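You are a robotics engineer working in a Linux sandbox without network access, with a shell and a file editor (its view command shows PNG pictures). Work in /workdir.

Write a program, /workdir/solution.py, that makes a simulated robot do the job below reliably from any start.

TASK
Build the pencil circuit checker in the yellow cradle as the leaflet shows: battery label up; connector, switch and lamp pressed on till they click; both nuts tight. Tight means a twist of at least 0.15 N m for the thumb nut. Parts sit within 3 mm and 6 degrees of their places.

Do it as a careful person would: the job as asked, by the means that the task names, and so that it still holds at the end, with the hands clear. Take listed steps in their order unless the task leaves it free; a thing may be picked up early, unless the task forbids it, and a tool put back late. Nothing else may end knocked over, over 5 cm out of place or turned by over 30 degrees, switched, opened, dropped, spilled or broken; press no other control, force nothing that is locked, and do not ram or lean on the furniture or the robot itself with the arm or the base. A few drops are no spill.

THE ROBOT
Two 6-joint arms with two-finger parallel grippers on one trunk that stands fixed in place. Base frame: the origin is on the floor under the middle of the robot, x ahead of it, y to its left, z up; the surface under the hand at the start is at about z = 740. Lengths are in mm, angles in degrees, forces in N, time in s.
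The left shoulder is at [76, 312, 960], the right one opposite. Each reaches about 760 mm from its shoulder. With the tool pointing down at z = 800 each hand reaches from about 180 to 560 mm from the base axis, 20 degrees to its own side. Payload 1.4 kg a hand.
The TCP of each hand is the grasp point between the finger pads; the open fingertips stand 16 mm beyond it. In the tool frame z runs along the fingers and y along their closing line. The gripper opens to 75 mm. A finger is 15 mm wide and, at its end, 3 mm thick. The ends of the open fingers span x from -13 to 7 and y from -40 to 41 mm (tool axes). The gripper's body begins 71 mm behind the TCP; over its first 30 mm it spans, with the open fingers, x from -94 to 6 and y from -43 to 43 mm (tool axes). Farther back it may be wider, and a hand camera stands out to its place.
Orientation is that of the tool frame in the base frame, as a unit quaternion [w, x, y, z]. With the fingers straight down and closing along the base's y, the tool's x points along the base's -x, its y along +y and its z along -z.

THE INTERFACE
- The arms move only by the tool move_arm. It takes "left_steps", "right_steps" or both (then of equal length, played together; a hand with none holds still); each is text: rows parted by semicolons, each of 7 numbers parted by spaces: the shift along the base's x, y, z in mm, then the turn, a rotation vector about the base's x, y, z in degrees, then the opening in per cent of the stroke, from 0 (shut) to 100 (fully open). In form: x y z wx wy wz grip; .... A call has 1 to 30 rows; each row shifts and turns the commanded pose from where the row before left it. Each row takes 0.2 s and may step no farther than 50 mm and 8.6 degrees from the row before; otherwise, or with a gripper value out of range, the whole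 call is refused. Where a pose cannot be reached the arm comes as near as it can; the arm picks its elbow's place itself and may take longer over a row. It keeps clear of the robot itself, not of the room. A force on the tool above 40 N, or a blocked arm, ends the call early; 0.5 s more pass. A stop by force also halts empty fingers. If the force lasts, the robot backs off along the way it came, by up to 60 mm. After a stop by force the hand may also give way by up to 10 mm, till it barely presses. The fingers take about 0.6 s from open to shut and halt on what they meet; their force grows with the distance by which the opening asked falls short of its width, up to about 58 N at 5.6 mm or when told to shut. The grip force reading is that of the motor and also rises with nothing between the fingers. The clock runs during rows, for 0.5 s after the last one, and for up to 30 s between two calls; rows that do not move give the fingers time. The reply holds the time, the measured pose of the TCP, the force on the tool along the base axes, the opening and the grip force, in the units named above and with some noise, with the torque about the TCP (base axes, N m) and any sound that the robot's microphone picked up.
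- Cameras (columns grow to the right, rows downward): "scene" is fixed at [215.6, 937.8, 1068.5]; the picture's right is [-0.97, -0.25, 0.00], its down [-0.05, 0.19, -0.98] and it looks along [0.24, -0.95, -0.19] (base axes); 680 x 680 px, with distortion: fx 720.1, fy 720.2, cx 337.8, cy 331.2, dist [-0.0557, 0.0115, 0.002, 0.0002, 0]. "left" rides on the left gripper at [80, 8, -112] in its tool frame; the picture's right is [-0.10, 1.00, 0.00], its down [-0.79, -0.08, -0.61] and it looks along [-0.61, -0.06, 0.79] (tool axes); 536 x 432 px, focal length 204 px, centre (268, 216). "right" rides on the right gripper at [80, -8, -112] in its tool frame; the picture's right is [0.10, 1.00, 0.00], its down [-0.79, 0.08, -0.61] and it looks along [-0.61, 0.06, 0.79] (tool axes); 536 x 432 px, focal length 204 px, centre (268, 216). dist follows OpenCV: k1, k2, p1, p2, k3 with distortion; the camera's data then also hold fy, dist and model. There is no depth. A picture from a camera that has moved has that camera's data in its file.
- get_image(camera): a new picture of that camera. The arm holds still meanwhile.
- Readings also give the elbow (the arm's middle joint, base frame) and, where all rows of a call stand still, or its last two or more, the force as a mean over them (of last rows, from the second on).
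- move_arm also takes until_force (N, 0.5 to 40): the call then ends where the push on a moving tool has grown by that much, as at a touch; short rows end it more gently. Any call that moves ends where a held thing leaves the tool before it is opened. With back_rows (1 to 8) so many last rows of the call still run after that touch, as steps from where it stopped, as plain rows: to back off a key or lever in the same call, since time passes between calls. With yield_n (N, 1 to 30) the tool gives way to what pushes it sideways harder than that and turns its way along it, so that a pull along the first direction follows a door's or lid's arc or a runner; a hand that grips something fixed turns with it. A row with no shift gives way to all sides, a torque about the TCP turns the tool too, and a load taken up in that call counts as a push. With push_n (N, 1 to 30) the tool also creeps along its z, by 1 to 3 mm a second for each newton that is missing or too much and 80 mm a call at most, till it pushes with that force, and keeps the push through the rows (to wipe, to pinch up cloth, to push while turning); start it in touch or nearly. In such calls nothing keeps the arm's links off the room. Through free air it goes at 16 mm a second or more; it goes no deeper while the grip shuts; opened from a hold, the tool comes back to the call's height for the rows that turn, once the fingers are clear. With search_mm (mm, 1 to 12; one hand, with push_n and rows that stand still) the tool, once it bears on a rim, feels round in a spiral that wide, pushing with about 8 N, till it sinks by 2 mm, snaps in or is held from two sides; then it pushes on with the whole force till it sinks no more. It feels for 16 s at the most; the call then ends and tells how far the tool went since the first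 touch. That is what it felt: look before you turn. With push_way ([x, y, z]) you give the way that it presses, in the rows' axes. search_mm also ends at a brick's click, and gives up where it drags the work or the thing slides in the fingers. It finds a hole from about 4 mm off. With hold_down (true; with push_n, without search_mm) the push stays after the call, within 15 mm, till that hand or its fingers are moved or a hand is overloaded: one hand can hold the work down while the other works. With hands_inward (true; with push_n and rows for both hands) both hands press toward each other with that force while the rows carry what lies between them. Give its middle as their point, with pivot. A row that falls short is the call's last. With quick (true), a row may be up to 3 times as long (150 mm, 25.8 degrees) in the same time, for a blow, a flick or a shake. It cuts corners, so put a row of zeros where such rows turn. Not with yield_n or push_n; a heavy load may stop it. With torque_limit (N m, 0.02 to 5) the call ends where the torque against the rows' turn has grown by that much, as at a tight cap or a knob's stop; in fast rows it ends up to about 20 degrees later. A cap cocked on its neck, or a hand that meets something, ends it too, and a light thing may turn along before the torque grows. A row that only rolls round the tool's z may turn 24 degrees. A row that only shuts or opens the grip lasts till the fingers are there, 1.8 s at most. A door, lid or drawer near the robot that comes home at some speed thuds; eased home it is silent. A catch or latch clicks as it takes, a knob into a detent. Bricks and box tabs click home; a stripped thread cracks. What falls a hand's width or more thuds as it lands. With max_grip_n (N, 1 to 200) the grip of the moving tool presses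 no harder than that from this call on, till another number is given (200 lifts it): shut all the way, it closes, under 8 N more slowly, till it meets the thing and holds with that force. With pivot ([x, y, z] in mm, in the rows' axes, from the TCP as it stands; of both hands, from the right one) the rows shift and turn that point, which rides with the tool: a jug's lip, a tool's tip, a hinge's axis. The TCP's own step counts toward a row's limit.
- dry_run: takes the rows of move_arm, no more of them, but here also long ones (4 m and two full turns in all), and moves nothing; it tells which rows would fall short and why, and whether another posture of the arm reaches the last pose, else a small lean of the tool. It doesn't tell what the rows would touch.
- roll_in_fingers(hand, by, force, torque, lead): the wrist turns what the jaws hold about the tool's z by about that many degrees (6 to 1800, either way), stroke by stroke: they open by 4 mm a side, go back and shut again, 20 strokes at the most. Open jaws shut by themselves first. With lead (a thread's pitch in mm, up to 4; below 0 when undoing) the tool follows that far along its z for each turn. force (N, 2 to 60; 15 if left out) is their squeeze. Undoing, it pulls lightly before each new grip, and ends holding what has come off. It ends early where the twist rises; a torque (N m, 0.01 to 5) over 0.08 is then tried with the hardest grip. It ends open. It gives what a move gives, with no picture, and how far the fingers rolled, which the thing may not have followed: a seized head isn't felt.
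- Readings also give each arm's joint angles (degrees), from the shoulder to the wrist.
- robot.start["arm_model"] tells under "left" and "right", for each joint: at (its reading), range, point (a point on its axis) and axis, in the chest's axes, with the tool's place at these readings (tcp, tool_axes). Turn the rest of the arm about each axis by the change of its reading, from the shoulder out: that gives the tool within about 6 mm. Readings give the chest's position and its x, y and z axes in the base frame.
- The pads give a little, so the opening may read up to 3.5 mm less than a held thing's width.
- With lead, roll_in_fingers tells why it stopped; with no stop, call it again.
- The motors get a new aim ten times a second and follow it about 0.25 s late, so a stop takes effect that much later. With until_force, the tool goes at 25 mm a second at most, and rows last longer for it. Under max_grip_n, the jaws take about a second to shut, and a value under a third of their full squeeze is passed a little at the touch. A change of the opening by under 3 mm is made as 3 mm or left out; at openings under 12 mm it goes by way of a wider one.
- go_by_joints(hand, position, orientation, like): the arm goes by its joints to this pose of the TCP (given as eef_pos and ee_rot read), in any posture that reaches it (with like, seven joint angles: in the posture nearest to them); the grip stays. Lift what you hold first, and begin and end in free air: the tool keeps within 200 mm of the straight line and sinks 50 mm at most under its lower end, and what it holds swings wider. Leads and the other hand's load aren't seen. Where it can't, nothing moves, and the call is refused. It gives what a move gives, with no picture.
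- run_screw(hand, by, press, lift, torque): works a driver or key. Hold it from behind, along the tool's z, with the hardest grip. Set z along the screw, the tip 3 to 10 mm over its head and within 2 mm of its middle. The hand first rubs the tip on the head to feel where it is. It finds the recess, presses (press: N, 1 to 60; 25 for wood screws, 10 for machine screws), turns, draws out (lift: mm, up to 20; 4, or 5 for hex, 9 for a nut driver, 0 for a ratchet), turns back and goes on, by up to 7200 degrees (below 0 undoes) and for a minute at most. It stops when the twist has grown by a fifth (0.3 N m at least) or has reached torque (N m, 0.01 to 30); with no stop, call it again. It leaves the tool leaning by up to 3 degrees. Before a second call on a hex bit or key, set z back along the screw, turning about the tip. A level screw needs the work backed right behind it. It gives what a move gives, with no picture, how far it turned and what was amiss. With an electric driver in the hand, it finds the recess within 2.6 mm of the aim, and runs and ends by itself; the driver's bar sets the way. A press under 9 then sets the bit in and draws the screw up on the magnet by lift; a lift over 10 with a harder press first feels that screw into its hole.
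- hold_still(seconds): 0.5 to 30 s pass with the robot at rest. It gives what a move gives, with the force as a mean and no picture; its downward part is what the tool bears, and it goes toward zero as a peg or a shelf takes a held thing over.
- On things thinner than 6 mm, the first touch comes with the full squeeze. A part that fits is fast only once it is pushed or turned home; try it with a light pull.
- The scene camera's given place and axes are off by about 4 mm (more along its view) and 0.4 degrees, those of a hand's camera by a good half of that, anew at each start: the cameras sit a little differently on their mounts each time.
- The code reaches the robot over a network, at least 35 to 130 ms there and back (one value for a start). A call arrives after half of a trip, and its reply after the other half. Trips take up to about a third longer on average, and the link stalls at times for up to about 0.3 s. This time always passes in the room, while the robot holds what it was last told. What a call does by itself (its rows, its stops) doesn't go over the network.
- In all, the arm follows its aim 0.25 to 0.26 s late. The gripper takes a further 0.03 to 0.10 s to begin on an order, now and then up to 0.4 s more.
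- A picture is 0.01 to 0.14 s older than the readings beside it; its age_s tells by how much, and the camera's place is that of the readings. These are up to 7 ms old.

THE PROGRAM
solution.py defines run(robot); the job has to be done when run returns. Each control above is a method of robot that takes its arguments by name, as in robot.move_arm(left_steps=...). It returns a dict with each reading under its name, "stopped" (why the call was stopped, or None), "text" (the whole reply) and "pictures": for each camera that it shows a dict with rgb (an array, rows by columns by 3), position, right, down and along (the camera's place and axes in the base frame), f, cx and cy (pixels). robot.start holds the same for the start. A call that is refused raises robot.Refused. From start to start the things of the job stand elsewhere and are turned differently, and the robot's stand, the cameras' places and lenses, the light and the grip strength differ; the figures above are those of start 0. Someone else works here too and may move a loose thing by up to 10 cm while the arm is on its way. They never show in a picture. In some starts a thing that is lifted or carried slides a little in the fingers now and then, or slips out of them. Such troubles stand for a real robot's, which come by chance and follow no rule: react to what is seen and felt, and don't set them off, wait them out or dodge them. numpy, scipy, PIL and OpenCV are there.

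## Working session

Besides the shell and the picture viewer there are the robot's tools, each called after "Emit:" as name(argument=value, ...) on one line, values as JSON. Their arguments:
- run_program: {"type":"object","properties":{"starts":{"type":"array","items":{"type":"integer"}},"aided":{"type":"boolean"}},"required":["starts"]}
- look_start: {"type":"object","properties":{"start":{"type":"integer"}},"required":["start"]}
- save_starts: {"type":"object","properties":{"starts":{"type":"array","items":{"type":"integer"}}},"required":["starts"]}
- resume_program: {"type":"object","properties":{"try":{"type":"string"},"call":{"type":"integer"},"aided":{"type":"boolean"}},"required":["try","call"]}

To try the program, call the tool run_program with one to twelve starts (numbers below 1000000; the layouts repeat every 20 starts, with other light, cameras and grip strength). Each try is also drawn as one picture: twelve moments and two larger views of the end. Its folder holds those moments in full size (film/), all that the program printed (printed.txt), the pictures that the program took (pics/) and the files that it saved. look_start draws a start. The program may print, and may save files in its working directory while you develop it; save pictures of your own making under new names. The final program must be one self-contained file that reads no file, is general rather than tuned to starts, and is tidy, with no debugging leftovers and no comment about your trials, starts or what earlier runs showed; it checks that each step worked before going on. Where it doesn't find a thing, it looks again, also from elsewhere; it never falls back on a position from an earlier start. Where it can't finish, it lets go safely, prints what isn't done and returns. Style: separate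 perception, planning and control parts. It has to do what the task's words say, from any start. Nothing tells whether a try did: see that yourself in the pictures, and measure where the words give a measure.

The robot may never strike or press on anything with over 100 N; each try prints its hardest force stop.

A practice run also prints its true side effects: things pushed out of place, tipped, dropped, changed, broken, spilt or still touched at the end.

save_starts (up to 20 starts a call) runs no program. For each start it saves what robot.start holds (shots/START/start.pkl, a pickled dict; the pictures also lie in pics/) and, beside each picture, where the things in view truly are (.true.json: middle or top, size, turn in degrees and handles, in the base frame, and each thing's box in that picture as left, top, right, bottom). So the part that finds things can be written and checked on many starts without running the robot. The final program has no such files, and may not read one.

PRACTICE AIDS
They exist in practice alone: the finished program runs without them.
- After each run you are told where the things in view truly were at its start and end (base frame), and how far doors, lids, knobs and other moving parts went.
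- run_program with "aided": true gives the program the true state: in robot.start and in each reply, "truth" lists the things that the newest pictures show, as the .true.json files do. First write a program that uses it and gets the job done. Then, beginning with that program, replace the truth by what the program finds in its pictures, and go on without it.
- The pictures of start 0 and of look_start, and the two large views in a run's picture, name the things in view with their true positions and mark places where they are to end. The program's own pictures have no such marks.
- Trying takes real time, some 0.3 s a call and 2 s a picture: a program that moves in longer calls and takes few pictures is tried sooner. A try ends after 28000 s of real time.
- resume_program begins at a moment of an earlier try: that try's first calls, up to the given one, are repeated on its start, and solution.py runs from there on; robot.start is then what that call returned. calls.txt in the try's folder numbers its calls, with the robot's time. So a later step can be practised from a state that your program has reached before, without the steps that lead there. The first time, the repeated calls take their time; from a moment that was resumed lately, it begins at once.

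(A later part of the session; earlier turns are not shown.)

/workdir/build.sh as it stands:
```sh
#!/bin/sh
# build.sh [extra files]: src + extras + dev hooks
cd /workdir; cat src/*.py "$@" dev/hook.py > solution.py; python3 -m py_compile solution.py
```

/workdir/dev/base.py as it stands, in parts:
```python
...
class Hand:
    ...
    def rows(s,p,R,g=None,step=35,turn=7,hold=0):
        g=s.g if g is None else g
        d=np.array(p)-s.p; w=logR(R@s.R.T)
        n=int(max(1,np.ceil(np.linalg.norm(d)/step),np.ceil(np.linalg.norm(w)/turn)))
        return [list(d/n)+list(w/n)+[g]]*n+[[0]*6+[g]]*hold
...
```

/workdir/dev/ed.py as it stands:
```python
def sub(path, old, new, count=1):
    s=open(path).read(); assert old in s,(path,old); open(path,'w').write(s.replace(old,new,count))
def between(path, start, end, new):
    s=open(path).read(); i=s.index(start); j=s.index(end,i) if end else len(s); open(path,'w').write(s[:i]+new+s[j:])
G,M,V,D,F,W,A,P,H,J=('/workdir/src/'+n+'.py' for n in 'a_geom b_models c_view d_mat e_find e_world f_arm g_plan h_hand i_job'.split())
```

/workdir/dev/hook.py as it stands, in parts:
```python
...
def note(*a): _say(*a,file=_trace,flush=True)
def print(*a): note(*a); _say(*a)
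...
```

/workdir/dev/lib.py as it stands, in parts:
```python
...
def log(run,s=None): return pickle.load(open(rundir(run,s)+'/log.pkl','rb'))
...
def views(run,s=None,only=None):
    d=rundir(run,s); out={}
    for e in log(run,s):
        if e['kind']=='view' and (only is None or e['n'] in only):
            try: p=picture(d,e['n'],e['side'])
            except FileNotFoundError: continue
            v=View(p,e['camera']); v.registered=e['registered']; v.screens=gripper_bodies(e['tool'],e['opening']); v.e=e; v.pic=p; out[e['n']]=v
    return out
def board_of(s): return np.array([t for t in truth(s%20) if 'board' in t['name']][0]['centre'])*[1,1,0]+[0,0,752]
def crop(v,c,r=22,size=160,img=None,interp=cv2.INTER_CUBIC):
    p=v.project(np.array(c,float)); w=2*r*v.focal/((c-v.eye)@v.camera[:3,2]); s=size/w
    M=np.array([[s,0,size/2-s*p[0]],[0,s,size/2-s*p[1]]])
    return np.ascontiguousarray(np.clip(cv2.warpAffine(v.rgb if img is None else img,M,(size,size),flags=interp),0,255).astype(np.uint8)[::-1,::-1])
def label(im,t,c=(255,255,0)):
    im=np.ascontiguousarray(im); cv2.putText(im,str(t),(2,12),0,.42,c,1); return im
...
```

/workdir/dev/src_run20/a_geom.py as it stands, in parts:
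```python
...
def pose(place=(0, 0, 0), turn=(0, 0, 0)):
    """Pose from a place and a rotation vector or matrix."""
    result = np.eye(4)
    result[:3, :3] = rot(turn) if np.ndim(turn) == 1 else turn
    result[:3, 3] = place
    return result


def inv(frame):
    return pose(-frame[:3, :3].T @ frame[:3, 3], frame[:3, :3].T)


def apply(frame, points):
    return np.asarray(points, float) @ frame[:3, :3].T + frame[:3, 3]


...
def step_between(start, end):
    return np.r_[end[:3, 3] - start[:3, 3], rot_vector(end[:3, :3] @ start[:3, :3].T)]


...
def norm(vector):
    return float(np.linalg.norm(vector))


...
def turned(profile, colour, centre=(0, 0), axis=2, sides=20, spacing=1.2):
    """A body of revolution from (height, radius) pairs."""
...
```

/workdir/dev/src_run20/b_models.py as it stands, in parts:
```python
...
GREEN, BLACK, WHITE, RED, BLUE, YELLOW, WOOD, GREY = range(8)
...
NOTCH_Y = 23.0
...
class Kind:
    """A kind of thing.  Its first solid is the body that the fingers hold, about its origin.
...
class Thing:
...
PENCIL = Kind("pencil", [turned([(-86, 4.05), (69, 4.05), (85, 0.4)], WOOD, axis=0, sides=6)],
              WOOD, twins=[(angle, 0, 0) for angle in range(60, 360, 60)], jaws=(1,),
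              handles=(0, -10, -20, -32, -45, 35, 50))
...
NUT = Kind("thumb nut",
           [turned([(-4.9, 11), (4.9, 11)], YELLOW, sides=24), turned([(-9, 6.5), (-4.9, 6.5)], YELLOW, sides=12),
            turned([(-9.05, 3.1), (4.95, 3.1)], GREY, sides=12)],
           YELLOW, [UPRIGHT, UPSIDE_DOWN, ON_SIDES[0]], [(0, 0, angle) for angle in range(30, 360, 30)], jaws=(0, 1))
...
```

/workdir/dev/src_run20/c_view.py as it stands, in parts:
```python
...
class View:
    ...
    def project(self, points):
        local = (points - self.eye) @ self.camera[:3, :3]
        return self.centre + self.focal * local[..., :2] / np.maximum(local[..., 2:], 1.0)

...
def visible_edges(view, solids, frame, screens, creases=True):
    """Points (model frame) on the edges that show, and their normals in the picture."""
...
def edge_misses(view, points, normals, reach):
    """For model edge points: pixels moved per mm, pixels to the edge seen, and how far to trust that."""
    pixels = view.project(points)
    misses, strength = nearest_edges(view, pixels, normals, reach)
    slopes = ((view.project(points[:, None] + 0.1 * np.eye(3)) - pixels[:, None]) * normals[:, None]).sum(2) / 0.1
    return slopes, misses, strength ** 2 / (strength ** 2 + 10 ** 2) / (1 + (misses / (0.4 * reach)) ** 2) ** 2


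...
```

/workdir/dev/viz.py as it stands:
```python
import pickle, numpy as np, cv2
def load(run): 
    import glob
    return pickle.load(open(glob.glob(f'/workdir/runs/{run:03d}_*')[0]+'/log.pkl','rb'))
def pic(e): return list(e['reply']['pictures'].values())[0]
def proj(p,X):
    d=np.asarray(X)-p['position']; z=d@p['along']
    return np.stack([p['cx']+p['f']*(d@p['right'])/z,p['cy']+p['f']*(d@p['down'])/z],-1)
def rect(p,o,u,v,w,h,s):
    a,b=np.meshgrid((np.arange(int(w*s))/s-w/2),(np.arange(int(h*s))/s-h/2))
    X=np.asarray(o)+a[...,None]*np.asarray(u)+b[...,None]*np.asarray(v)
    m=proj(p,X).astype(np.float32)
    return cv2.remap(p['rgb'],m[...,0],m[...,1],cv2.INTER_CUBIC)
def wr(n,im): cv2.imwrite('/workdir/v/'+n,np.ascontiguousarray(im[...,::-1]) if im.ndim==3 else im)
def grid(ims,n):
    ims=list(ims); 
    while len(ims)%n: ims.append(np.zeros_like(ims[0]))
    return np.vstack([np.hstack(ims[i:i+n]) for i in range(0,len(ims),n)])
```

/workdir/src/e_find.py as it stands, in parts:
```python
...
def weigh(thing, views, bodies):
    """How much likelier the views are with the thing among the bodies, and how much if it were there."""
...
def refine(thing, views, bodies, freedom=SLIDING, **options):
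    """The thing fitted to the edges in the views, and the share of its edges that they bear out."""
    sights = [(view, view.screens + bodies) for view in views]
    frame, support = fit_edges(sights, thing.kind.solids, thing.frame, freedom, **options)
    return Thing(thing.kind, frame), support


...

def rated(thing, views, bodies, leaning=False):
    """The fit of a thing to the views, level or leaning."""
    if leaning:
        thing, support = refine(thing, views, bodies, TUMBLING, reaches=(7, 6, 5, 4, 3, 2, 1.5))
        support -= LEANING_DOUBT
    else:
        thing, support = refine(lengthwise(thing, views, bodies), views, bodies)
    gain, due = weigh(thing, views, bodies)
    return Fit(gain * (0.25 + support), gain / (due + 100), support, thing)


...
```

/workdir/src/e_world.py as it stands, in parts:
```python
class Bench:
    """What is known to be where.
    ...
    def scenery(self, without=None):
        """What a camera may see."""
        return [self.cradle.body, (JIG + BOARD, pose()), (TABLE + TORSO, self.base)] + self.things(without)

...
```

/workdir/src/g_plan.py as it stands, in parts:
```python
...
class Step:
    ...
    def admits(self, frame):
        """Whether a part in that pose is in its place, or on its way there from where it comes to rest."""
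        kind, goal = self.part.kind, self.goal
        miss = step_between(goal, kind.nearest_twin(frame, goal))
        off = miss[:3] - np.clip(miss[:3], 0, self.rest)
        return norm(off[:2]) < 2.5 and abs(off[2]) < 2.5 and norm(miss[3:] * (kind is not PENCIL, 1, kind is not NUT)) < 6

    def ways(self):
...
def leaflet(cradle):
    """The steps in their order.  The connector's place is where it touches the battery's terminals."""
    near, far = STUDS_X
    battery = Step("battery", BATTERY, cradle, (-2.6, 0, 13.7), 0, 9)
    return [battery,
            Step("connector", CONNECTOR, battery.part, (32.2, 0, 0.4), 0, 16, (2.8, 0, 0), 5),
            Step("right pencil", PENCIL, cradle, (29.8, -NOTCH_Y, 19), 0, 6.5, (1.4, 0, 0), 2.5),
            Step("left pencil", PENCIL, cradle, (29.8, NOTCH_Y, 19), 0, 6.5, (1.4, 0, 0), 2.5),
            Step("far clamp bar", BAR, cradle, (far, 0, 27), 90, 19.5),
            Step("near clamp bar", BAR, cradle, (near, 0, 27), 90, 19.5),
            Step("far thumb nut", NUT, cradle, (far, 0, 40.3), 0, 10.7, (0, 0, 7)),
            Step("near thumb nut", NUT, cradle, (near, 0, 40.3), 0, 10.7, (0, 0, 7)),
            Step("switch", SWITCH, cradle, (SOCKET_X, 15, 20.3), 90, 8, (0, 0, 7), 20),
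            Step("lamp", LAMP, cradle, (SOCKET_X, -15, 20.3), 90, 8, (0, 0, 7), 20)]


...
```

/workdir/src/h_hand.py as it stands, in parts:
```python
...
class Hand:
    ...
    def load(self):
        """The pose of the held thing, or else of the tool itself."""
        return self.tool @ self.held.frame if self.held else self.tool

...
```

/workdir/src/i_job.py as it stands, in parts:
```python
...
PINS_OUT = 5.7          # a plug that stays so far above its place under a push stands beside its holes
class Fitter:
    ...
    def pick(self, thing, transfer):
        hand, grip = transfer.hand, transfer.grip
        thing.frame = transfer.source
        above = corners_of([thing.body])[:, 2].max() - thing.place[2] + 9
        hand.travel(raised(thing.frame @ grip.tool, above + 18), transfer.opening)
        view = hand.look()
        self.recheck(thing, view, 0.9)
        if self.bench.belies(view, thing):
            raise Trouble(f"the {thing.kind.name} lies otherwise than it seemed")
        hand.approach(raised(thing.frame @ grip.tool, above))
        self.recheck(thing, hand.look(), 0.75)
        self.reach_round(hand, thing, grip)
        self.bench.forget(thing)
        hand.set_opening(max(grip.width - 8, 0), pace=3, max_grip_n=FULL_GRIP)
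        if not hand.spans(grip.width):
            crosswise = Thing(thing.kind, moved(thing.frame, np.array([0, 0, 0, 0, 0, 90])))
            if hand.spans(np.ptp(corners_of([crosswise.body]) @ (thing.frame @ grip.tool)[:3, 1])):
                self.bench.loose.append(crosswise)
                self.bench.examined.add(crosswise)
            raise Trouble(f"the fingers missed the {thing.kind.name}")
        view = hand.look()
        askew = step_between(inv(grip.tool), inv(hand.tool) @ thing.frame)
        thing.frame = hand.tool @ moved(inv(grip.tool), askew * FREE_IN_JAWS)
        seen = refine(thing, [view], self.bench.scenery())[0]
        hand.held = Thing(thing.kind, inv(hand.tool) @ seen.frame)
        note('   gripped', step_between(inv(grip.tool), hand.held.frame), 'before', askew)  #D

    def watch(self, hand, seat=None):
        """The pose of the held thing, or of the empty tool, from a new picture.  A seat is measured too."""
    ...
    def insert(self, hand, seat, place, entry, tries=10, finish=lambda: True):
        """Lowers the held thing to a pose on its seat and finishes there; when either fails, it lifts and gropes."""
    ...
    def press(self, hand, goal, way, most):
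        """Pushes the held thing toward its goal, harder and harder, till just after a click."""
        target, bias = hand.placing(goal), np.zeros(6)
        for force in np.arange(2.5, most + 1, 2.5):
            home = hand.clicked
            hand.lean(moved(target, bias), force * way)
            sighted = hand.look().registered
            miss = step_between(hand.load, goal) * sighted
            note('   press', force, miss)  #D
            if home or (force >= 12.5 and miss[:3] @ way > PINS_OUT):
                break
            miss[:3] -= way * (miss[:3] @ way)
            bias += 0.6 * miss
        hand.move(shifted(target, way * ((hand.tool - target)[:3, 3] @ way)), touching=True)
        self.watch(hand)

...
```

```bash
cd /workdir && grep -c refine_held src/e_find.py src/i_job.py; cat > dev/pen.py <<'EOF'
import pickle,sys,glob,numpy as np
run=int(sys.argv[1])
for d in sorted(glob.glob(f'/workdir/runs/{run:03d}_*')):
    L=[e for e in pickle.load(open(d+'/log.pkl','rb')) if e['kind']=='view' and e['truth']]
    board=None; rows={1:[],-1:[]}; prev=None; info={}
    for e in L:
        for t in e['truth']:
            if 'cradle' in t['name']: board=np.r_[t['centre'][0]+21.5,t['centre'][1],752]
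        held=e['held'] and e['held'][0]=='pencil'
        f=e['tool']@e['held'][1] if held else prev
        prev=f if held else None
        if f is None or abs(abs(f[1,3])-23)>4 or abs(f[0,3]-30)>12 or f[2,3]>30: continue
        ps=[np.array(t['centre'])-board for t in e['truth'] if t['name']=='probe pencil']
        if not ps: continue
        p=min(ps,key=lambda p:np.linalg.norm(p-f[:3,3])); s=int(np.sign(f[1,3]))
        rows[s].append(('%.1f,%.0f/'%(f[0,3],f[2,3]) if held else 'end ')+'%.1f,%.0f'%(p[0],p[2]))
        if held: info[s]='#%d g%.0f x%+.1f,%+.1f'%(e['n'],e['tool'][0,3]-f[0,3],e['tool'][0,0],e['tool'][2,0])
    for s in (-1,1): print(d[-3:],info.get(s),' '.join(rows[s][-6:]))
EOF
python3 dev/pen.py 20; python3 - <<'EOF'
import json
for c in ('scene','right'):
    j=json.load(open(f'/workdir/shots/0/pics/000_{c}.true.json'))
    print([k for k in j if k!='things'],[ (t['name'],t['centre'],t['size']) for t in j['things'] if 'pencil' in t['name'] or 'cradle' in t['name']])
EOF
```

```text
src/e_find.py:1
src/i_job.py:1
160 #161 g-23 x-0.9,-0.4 33.3,19/34.5,19 30.2,22/30.5,22 30.9,19/31.5,19 30.8,19/31.5,19 31.6,19/32.5,19 end 32.5,19
160 #192 g-5 x-0.9,-0.4 31.3,27/30.5,28 30.7,23/29.5,23 31.0,19/29.5,20 29.8,19/29.5,19 30.5,19/30.5,19 end 30.5,19
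161 #201 g-4 x-1.0,-0.3 30.7,28/31.5,28 30.8,22/31.5,23 30.7,19/31.5,19 29.7,19/30.5,19 29.8,19/30.5,19 end 30.5,19
161 #227 g-4 x-1.0,-0.3 31.2,29/31.5,29 31.0,23/31.5,23 30.8,19/31.5,19 29.6,19/29.5,19 29.9,19/30.5,19 end 30.5,19
162 #216 g-5 x-0.9,-0.4 32.1,28/31.5,28 31.4,20/30.5,20 32.1,19/31.5,19 30.9,19/30.5,19 31.1,19/30.5,19 end 30.5,19
162 #245 g-3 x-1.0,-0.3 31.5,28/30.5,28 31.7,23/31.5,23 31.5,19/30.5,19 30.9,19/30.5,19 31.7,19/31.5,19 end 31.5,19
163 #187 g-6 x-0.9,-0.4 32.1,28/31.5,28 32.3,23/31.5,23 32.0,18/31.5,19 31.2,18/30.5,19 31.3,19/30.5,19 end 30.5,19
163 #212 g-27 x-0.9,-0.5 31.4,29/30.5,29 32.0,23/30.5,24 32.3,19/31.5,19 31.5,19/30.5,19 31.7,19/30.5,19 end 30.5,19
164 #296 g-4 x-0.9,-0.4 31.5,28/33.5,29 31.6,24/33.5,25 31.9,19/34.5,20 31.1,18/33.5,19 31.3,18/33.5,19 end 33.5,19
164 #324 g-5 x-0.9,-0.4 30.9,28/31.5,29 30.9,23/31.5,24 31.0,19/31.5,20 29.7,19/29.5,19 29.9,19/30.5,19 end 30.5,19
165 #136 g-2 x-1.0,-0.1 31.7,28/30.5,28 31.5,23/30.5,23 32.0,19/31.5,19 30.3,19/30.5,19 30.3,19/30.5,19 end 30.5,19
165 #161 g-1 x-1.0,+0.0 31.7,29/31.5,29 31.9,23/32.5,23 31.1,19/31.5,19 29.9,19/30.5,19 29.9,19/30.5,19 end 30.5,19
166 #191 g-3 x-1.0,-0.3 31.1,28/30.5,28 31.0,23/30.5,23 30.9,19/29.5,19 29.9,19/29.5,19 30.2,19/30.5,19 end 30.5,19
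166 #218 g-2 x-1.0,-0.1 30.4,28/30.5,28 30.6,21/30.5,21 30.8,19/30.5,19 29.8,19/29.5,19 29.8,19/29.5,19 end 30.5,19
167 #195 g-23 x-0.9,-0.4 31.6,28/33.5,29 32.2,24/33.5,24 32.1,19/33.5,19 30.4,19/31.5,19 31.0,19/32.5,19 end 32.5,19
167 #226 g-2 x-1.0,-0.3 30.6,30/30.5,30 30.9,25/31.5,25 32.2,19/32.5,19 29.8,19/30.5,19 30.2,19/30.5,19 end 30.5,19
171 #155 g-4 x-0.9,-0.4 30.6,28/30.5,28 30.0,23/30.5,23 31.2,19/31.5,19 31.1,19/31.5,19 31.3,19/31.5,19 end 31.5,19
171 #187 g-5 x-0.9,-0.4 31.7,28/31.5,28 31.7,23/31.5,23 32.6,19/32.5,19 30.0,19/30.5,19 30.1,19/30.5,19 end 30.5,19
172 #160 g0 x-1.0,-0.0 30.6,27/30.5,28 31.9,23/32.5,24 30.9,19/31.5,19 29.6,19/29.5,19 30.1,19/30.5,19 end 30.5,19
172 #189 g-0 x-1.0,-0.0 31.4,28/31.5,29 30.8,23/30.5,23 31.0,19/31.5,19 29.8,19/29.5,19 29.8,19/29.5,19 end 29.5,19
173 #152 g1 x-1.0,-0.0 31.2,28/30.5,28 31.6,23/30.5,23 31.1,19/30.5,19 29.6,19/29.5,19 29.6,19/29.5,19 end 29.5,19
173 #181 g1 x-1.0,+0.0 31.2,28/31.5,28 31.4,23/31.5,23 30.5,19/30.5,19 29.6,19/29.5,19 29.6,19/29.5,19 end 29.5,19
175 #153 g-5 x-0.9,-0.4 31.7,28/31.5,28 31.1,23/30.5,23 32.0,19/31.5,19 31.6,19/30.5,19 32.2,19/31.5,19 end 31.5,19
175 #187 g-3 x-1.0,-0.3 31.9,25/29.5,26 31.9,21/29.5,22 31.9,20/29.5,20 30.1,20/28.5,20 30.3,20/28.5,21 end 28.5,21
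['time_s'] [('probe pencil', [523.0, 230.0, 769.0], [7.0, 8.0, 172.0]), ('probe pencil', [523.0, 180.0, 769.0], [7.0, 8.0, 172.0]), ('checker cradle', [503.0, 55.0, 773.0], [60.0, 163.0, 42.0])]
['time_s'] [('probe pencil', [523.0, 230.0, 769.0], [7.0, 8.0, 172.0]), ('probe pencil', [523.0, 180.0, 769.0], [7.0, 8.0, 172.0]), ('checker cradle', [503.0, 55.0, 773.0], [60.0, 163.0, 42.0])]
```

```bash
cd /workdir && cat > /tmp/a.py <<'EOF'
exec(open('/workdir/dev/lib.py').read())
rows=[]
for s,n1 in ((164,296),(175,187),(167,195)):
    L=[e for e in log(20,s) if e['kind']=='view' and e['n']<=n1]
    k=max(i for i,e in enumerate(L) if not e['held'])
    sel=[L[k-2],L[k],L[k+1],L[-5],L[-3],L[-1]]
    vs=views(20,s,only=[e['n'] for e in sel]); A=[]
    for n,v in vs.items():
        e=v.e; f=e['tool']@e['held'][1] if e['held'] else L[k]['tool']@L[k+1]['held'][1]
        img=v.rgb.copy(); big=cv2.resize(img,None,fx=1,fy=1)
        pts=v.project(apply(f,visible_edges(v,PENCIL.solids,f,[])[0]))
        c=apply(f,(-80,0,0)); p=v.project(c); w=2*20*v.focal/((c-v.eye)@v.camera[:3,2]); sc=240/w
        im=crop(v,c,20,240)[::-1,::-1].copy()
        for q in (pts-p)*sc+120: cv2.circle(im,(int(round(q[0])),int(round(q[1]))),1,(255,0,255),-1)
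        A.append(label(im[::-1,::-1],'%d %d'%(s,n)))
    rows.append(np.hstack(A+[A[0]*0]*(6-len(A))))
wr('a.png',np.vstack(rows))
EOF
export OMP_NUM_THREADS=1; python3 /tmp/a.py; sed -n 85,142p src/a_geom.py
```

```text
def unit(vectors):
    return vectors / np.maximum(np.linalg.norm(vectors, axis=-1, keepdims=True), 1e-9)


class Solid:
    """A convex body of one colour, with its face planes and points along its edges."""

    def __init__(self, corners, colour, spacing=1.2):
        self.corners = np.array(corners, float)
        self.colour = colour
        hull = ConvexHull(self.corners)
        _, first, face = np.unique(hull.equations.round(3) + 0.0, axis=0, return_index=True,
                                   return_inverse=True)
        self.planes = hull.equations[first]
        samples = []
        for i, neighbours in enumerate(hull.neighbors):
            for k, j in enumerate(neighbours):
                if i < j and face[i] != face[j]:
                    a, b = self.corners[np.delete(hull.simplices[i], k)]
                    count = max(1, int(norm(b - a) / spacing))
                    rest = np.r_[unit(b - a), hull.equations[i, :3], hull.equations[j, :3]]
                    share = (np.arange(count)[:, None] + 0.5) / count
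                    samples.append(np.c_[a + share * (b - a), np.tile(rest, (count, 1))])
        self.points, self.ways, self.side_a, self.side_b = np.hsplit(np.vstack(samples), 4)
        self.sharp = (self.side_a * self.side_b).sum(1) < 0.6

    def edges_seen(self, eye, creases):
        """Which edge points lie on the outline or, if wanted, on creases facing the eye."""
        to_eye = unit(eye - self.points)
        a, b = (to_eye * self.side_a).sum(1), (to_eye * self.side_b).sum(1)
        return (a * b < 0) | (creases & self.sharp & (np.minimum(a, b) > 0.12))

    def entry(self, eye, rays):
        """For each ray, the multiple of it at which it enters the solid (inf if it misses)."""
        slope = self.planes[:, :3].astype(rays.dtype) @ rays.T
        slope[slope == 0] = 1e-9
        reach = (-self.planes[:, :3] @ eye - self.planes[:, 3]).astype(rays.dtype)[:, None] / slope
        enter = np.where(slope < 0, reach, 0).max(0).clip(0)
        leave = np.where(slope > 0, reach, np.inf).min(0)
        return np.where(enter < leave, enter, np.inf)

    def distance(self, points):
        """A lower bound on each point's distance from the solid; negative inside."""
        return (self.planes[:, :3] @ points.T + self.planes[:, 3:]).max(0)


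def box(xs, ys, zs, colour, spacing=1.2):
    return Solid(list(itertools.product(xs, ys, zs)), colour, spacing)


def turned(profile, colour, centre=(0, 0), axis=2, sides=20, spacing=1.2):
    """A body of revolution from (height, radius) pairs."""
    angles = np.arange(sides) * 2 * np.pi / sides
    corners = [(centre[0] + r * np.cos(a), centre[1] + r * np.sin(a), h)
               for h, r in profile for a in angles]
    return Solid(np.roll(corners, axis + 1, axis=1), colour, spacing)
```

View /workdir/v/a.png

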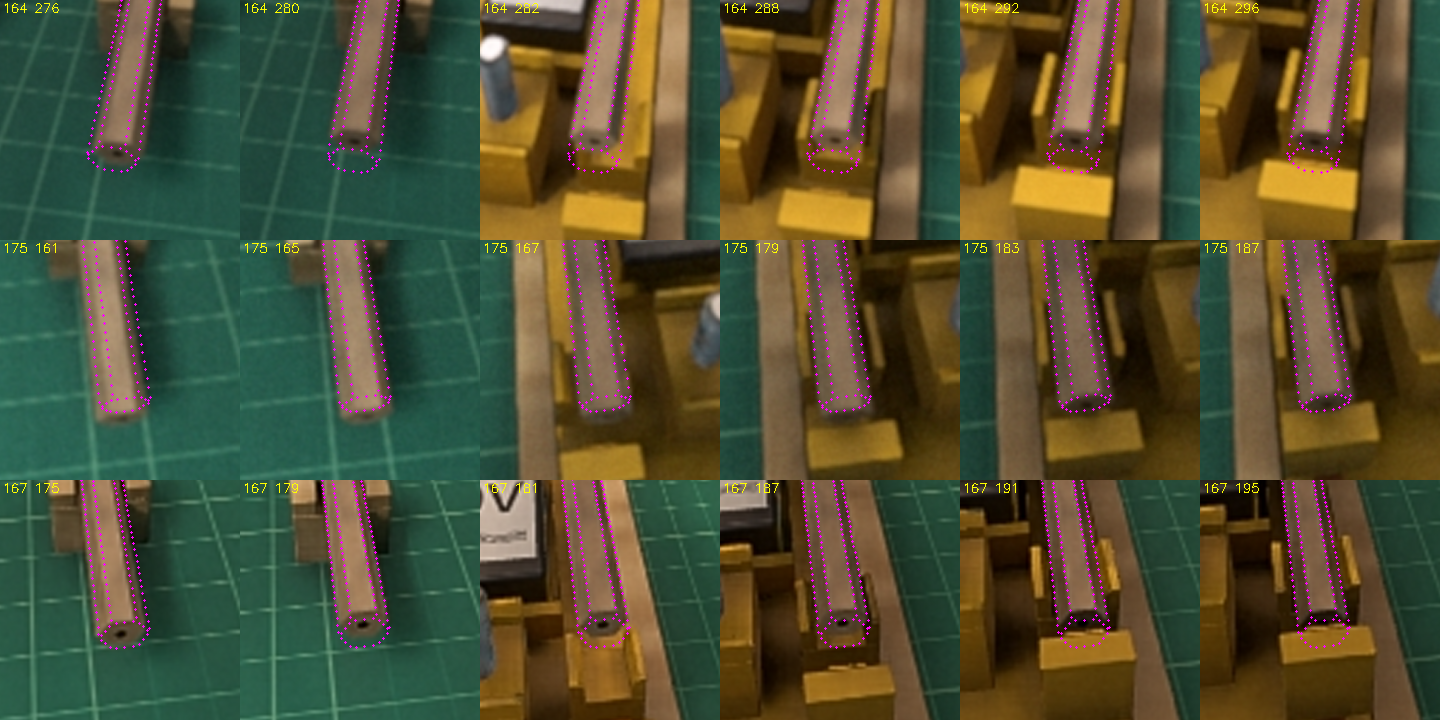

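```bash
cd /workdir && cat > dev/t20.py <<'EOF'
exec(open('/workdir/dev/lib.py').read())
cv2.setNumThreads(1); note=lambda *a:None
END=[turned([(-86,4.05),(-70,4.05)],WOOD,axis=0,sides=6,spacing=0.8),turned([(-86.05,1.0),(-86,1.0)],BLACK,axis=0,sides=8)]
def scan(f,v,bodies):
    points,normals=visible_edges(v,END,f,v.screens+bodies); end=points[:,0]<-85.9
    if end.sum()<8: return np.nan
    shifts=np.arange(-4,4.1,0.25)
    tr=np.array([edge_misses(v,apply(f,points[end]+(s,0,0)),normals[end],1.5)[2].mean() for s in shifts])
    return shifts[(tr-0.004*shifts**2).argmax()]
def colour(f,v,bodies):
    shifts=np.arange(-4,4.1,0.5)
    K=Kind('end',[turned([(-86,4.05),(-60,4.05)],WOOD,axis=0,sides=6)],WOOD)
    w=[weigh(Thing(Kind('e',[turned([(-86+s,4.05),(-70,4.05)],WOOD,axis=0,sides=6)],WOOD),f),[v],bodies)[0] for s in shifts]
    return shifts[np.argmax(w)]
run=int(sys.argv[1])
for s in map(int,sys.argv[2:]):
    L=[e for e in log(run,s) if e['kind']=='view']; b=Bench(); b.base=pose(-board_of(s)); sc=b.scenery()
    ks=[i for i,e in enumerate(L[:-1]) if not e['held'] and L[i+1]['held'] and L[i+1]['held'][0]=='pencil']
    for k in ks:
        seq=[L[k]]+list(itertools.takewhile(lambda e:e['held'],L[k+1:])); vs=views(run,s,only=[e['n'] for e in seq]); out=[]; err=[]
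        for e in seq:
            f=e['tool']@(e['held'] or seq[1]['held'])[1]; out.append(scan(f,vs[e['n']],sc))
            if not e['held']: c=colour(f,vs[e['n']],sc); continue
            cr=[t for t in e['truth'] if 'cradle' in t['name']][0]['centre']
            p=min((np.array(t['centre'])-[cr[0]+21.7,cr[1],752] for t in e['truth'] if t['name']=='probe pencil'),key=lambda p:norm(p-f[:3,3])); err.append(p[0]-f[0,3])
        print(s,'true %+.1f colour %+.1f |'%(np.mean(err),c),' '.join('%+.1f'%x for x in out),flush=True)
EOF
export OMP_NUM_THREADS=1; (python3 dev/t20.py 20 160 161 162 163 164 165 > /tmp/o1.txt 2>&1 & python3 dev/t20.py 20 166 167 171 172 173 175 > /tmp/o2.txt 2>&1; wait); cat /tmp/o1.txt /tmp/o2.txt | cut -c1-120
```

```text
160 true +0.5 colour +2.0 | +2.0 +2.0 +2.0 +2.0 +2.0 +2.0 +2.0 +2.0 +2.0 +1.8 +1.5 +1.2 +1.2
160 true -1.1 colour +0.0 | +0.0 +0.0 +0.0 +0.0 +0.0 +0.0 +0.0 +0.0 +0.0
161 true +0.4 colour +0.0 | +0.0 +0.0 +0.0 +0.0 +0.0 +0.0 -0.8 +0.0 +0.8
161 true +0.2 colour +0.0 | +0.0 +0.0 +0.0 +0.0 +0.0 +0.0 +0.2 -0.2
162 true -1.0 colour +0.0 | +0.0 +0.0 +0.0 +0.0 +0.0 +0.0 -0.2 -0.2 +0.0 +0.0
162 true -0.9 colour +0.0 | +0.0 +0.0 +0.0 +0.0 +0.0 +0.0 +0.0 +0.2 +0.0
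163 true -0.9 colour +0.5 | +0.0 +0.0 +0.0 +0.0 +0.0 +0.0 +0.0 +0.0
163 true -1.3 colour +0.0 | -0.2 -0.2 -0.2 -0.2 -0.2 -0.2 +0.0 -0.2
164 true +2.0 colour +3.0 | +2.8 +2.8 +2.8 +2.8 +3.0 +3.0 +2.8 +2.5 +2.5
164 true +0.1 colour +0.5 | +0.0 +0.0 +0.0 +0.0 +0.0 -0.2 +0.5 +0.2
165 true -0.7 colour +0.0 | -3.8 +0.0 +0.0 -2.2 -1.5 -1.2 -0.2 -0.2
165 true +0.2 colour +0.0 | +0.0 +0.0 +0.0 +0.0 +0.0 +0.0 -0.5 -0.5
166 true -0.8 colour +0.0 | -0.2 -3.0 -0.2 -0.5 -0.2 -0.5 -0.5
166 true -0.3 colour +0.0 | +0.0 -0.2 -1.0 -0.2 -0.2 +0.0 -1.5 -0.5 -0.5
167 true +1.4 colour +1.5 | +1.5 +1.5 +1.8 +1.5 +1.8 +1.8 +1.5 +1.5 +1.5
167 true +0.1 colour +0.0 | +0.0 +0.0 +0.0 +0.0 +0.0 +0.0 +0.0 +0.0 -1.2 +0.2 -0.5
171 true +0.1 colour +0.0 | +0.0 +0.0 +0.0 +0.0 +0.0 +0.0 +0.0 +0.0 -0.2 +0.2 +0.0
171 true -0.0 colour +0.0 | +0.0 +0.0 +0.0 +0.0 +0.0 +0.0 +0.0 +0.0 +0.0 +0.5 +0.5
172 true +0.1 colour +0.0 | +0.0 +0.0 +0.0 -1.5 -0.8 +0.0 +0.0 -0.5 +0.0
172 true -0.1 colour +0.0 | +0.0 +0.0 -3.5 +0.0 -1.2 -1.8 +0.0 -0.8
173 true -0.7 colour +0.0 | +0.0 +0.2 -0.8 +0.0 +0.0 -0.5 -0.5
173 true +0.0 colour +0.0 | +0.0 -0.5 -2.2 -2.2 +0.0 +0.0 +0.0 +0.0 -0.5 -0.5
175 true -0.8 colour +0.5 | +0.0 +0.0 +0.0 +0.0 +0.0 +0.0 +0.2 +0.2
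175 true -2.4 colour -1.5 | -1.8 -1.5 -1.8 -1.8 -1.5 -1.8 -1.8 -1.8 -0.5 +0.0 +0.0 +0.2
```

```bash
cd /workdir && cat > /tmp/e2.py <<'EOF'
import sys; sys.path.insert(0,'dev')
from ed import *
sub(F,'''def rated(''','''def flush(pencil, view, bodies):
    """A pencil slid a little along itself, till its blunt end is where the view shows it."""
    def weight(shift):
        stub = Kind("stub", [turned([(shift - 86, 4.05), (-70, 4.05)], WOOD, axis=0, sides=6)], WOOD)
        return weigh(Thing(stub, pencil.frame), [view], bodies)[0] - 5 * abs(shift)

    return Thing(PENCIL, pencil.frame @ pose((max(np.arange(-4, 4.5, 0.5), key=weight), 0, 0)))


def rated(''')
sub(J,'''        seen = refine(thing, [view], self.bench.scenery())[0]
        hand.held''','''        seen = refine(thing, [view], self.bench.scenery())[0]
        if thing.kind is PENCIL:
            note('   unflush', step_between(inv(grip.tool), inv(hand.tool) @ seen.frame))  #D
            seen = flush(seen, view, self.bench.scenery())
        hand.held''')
sub(P,'(29.8, -NOTCH_Y, 19), 0, 6.5, (1.4, 0, 0), 2.5)','(29.6, -NOTCH_Y, 19), 0, 6.5, (2.4, 0, 0), 5)')
sub(P,'(29.8, NOTCH_Y, 19), 0, 6.5, (1.4, 0, 0), 2.5)','(29.6, NOTCH_Y, 19), 0, 6.5, (2.4, 0, 0), 5)')
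sub(P,'''        off = miss[:3] - np.clip(miss[:3], 0, self.rest)
        return norm(off[:2]) < 2.5 and abs(off[2]) < 2.5 and norm(miss[3:] * (kind is not PENCIL, 1, kind is not NUT)) < 6
''','''        off = miss[:3] - np.clip(miss[:3], 0, self.rest * (kind is not PENCIL))
        askew = miss[3:] * (kind is not PENCIL, 1, kind is not NUT)
        return norm(off[:2]) < 2.5 and abs(off[2]) < 2.5 and norm(askew) < 6
''')
sub(J,'''            if home or (force >= 12.5 and miss[:3] @ way > PINS_OUT):
                break
            miss[:3] -= way * (miss[:3] @ way)
''','''            short = miss[:3] @ way
            if home or (force >= 12.5 and short > PINS_OUT) or (hand.held.kind is PENCIL and short < 0.5):
                break
            miss[:3] -= short * way
''')
sub(J,'harder and harder, till just after a click."""','harder and harder, till it is there or has clicked."""')
EOF
python3 /tmp/e2.py; cat > dev/ends.py <<'EOF'
# ends.py run : last seen true places relative to the cradle
import pickle,sys,glob,numpy as np
run=int(sys.argv[1])
for d in sorted(glob.glob(f'/workdir/runs/{run:03d}_*')):
    L=[e for e in pickle.load(open(d+'/log.pkl','rb')) if e['kind']=='view' and e['truth']]
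    e=next(e for e in L[::-1] if sum(t['name']=='probe pencil' for t in e['truth'])==2 and any('cradle' in t['name'] for t in e['truth']))
    cr=[t for t in e['truth'] if 'cradle' in t['name']][0]; b=np.array([cr['centre'][0]+22,cr['centre'][1],752])
    print(d[-3:],'cr%.0f'%cr['yaw'],' '.join('%s(%.0f,%.0f,%.0f%s)'%(t['name'].split()[-1][:3],*(t['centre']-b),';%.0f'%t['yaw'] if 'bar' in t['name'] else '') for t in sorted(e['truth'],key=lambda t:(t['name'],t['centre'][1]>b[1])) if t['name'] in ('probe pencil','clamp bar','kit battery','battery connector')))
EOF
python3 dev/ends.py 20; python3 dev/ends.py 19
```

```text
160 cr-90 con(27,0,14) bar(-44,0,27;89) bar(49,0,27;90) bat(-2,0,14) pen(31,-23,19) pen(30,23,19)
161 cr-90 con(27,0,14) bar(-45,0,27;89) bar(50,0,27;89) bat(-2,0,14) pen(30,-23,19) pen(31,23,19)
162 cr-90 con(27,0,14) bar(49,-1,27;89) bar(-45,1,27;89) bat(-2,0,14) pen(29,-23,19) pen(31,23,19)
163 cr-91 con(28,-1,14) bar(-44,0,27;-91) bar(50,-1,27;-90) bat(-1,-1,14) pen(30,-24,19) pen(31,22,19)
164 cr-90 con(27,0,14) bar(49,0,27;-90) bar(-44,1,27;-91) bat(-3,0,14) pen(32,-23,19) pen(29,23,19)
165 cr-91 con(27,0,14) bar(49,0,27;-90) bar(-45,1,27;89) bat(-3,0,14) pen(29,-23,19) pen(30,23,19)
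166 cr-91 con(27,0,14) bar(-45,0,27;-91) bar(49,0,27;-91) bat(-3,0,14) pen(29,-23,19) pen(30,22,19)
167 cr-91 con(27,-1,14) bar(-44,0,27;89) bar(49,-2,27;-91) bat(-2,0,14) pen(32,-24,19) pen(32,22,19)
171 cr-90 con(28,0,14) bar(50,0,27;-91) bar(-44,1,27;89) bat(-2,0,14) pen(30,-23,19) pen(30,23,19)
172 cr-90 con(27,0,14) bar(49,0,27;89) bar(-45,0,27;-91) bat(-3,0,14) pen(30,-23,19) pen(30,23,19)
173 cr-90 con(27,-1,14) bar(-44,-1,27;-90) bar(49,0,27;-91) bat(-2,0,14) pen(30,-24,19) pen(30,22,19)
175 cr-91 con(27,0,14) bar(49,0,27;89) bar(-44,0,27;-91) bat(-2,0,14) pen(30,-23,19) pen(30,23,19)
120 cr-146 con(-188,-230,5) bar(-14,-110,4;-160) bar(-51,-285,4;120) bat(-13,-18,23) pen(-99,-26,33) pen(-99,-74,20)
128 cr-91 con(27,-1,14) bar(-44,0,27;89) bar(50,-1,27;89) bat(-2,0,14) pen(30,-23,19) pen(30,23,19)
132 cr164 con(-25,-53,18) bar(-43,-69,28;-17) bar(-17,20,41;164) bat(23,191,9) pen(-59,-44,23) pen(-15,-56,23)
134 cr-90 con(27,-1,14) bar(-44,0,27;-92) bar(49,-1,27;-91) bat(-3,0,14) pen(29,-24,19) pen(31,23,19)
142 cr-91 con(27,0,14) bar(-45,0,27;88) bar(49,0,27;91) bat(-3,0,14) pen(29,-23,19) pen(31,23,19)
149 cr-90 con(28,-1,14) bar(-44,0,27;-91) bar(49,0,27;89) bat(-2,-1,14) pen(30,-24,19) pen(30,23,19)
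150 cr-91 con(27,0,14) bar(50,0,27;-91) bar(-44,1,27;89) bat(-2,0,14) pen(29,-23,19) pen(30,23,19)
155 cr-91 con(27,-1,14) bar(-44,0,27;89) bar(49,0,27;-91) bat(-2,0,14) pen(30,-23,19) pen(30,23,19)
156 cr-90 con(28,0,14) bar(-44,0,27;-91) bar(50,0,27;90) bat(-2,0,14) pen(30,-23,19) pen(30,23,19)
157 cr-90 con(28,-1,14) bar(50,-1,27;-90) bar(-44,-1,27;89) bat(-2,-1,14) pen(30,-23,19) pen(30,23,19)
158 cr-91 con(27,0,14) bar(50,-1,27;-92) bar(-44,1,27;-92) bat(-2,0,14) pen(30,-23,19) pen(31,23,19)
159 cr-90 con(27,0,14) bar(-44,0,27;-91) bar(50,-1,27;-91) bat(-3,0,14) pen(30,-24,19) pen(30,22,19)
```

```bash
cd /workdir && ./build.sh && python3 -c "import solution" && cp -r src dev/src_run21
```

```text
(no output)
```

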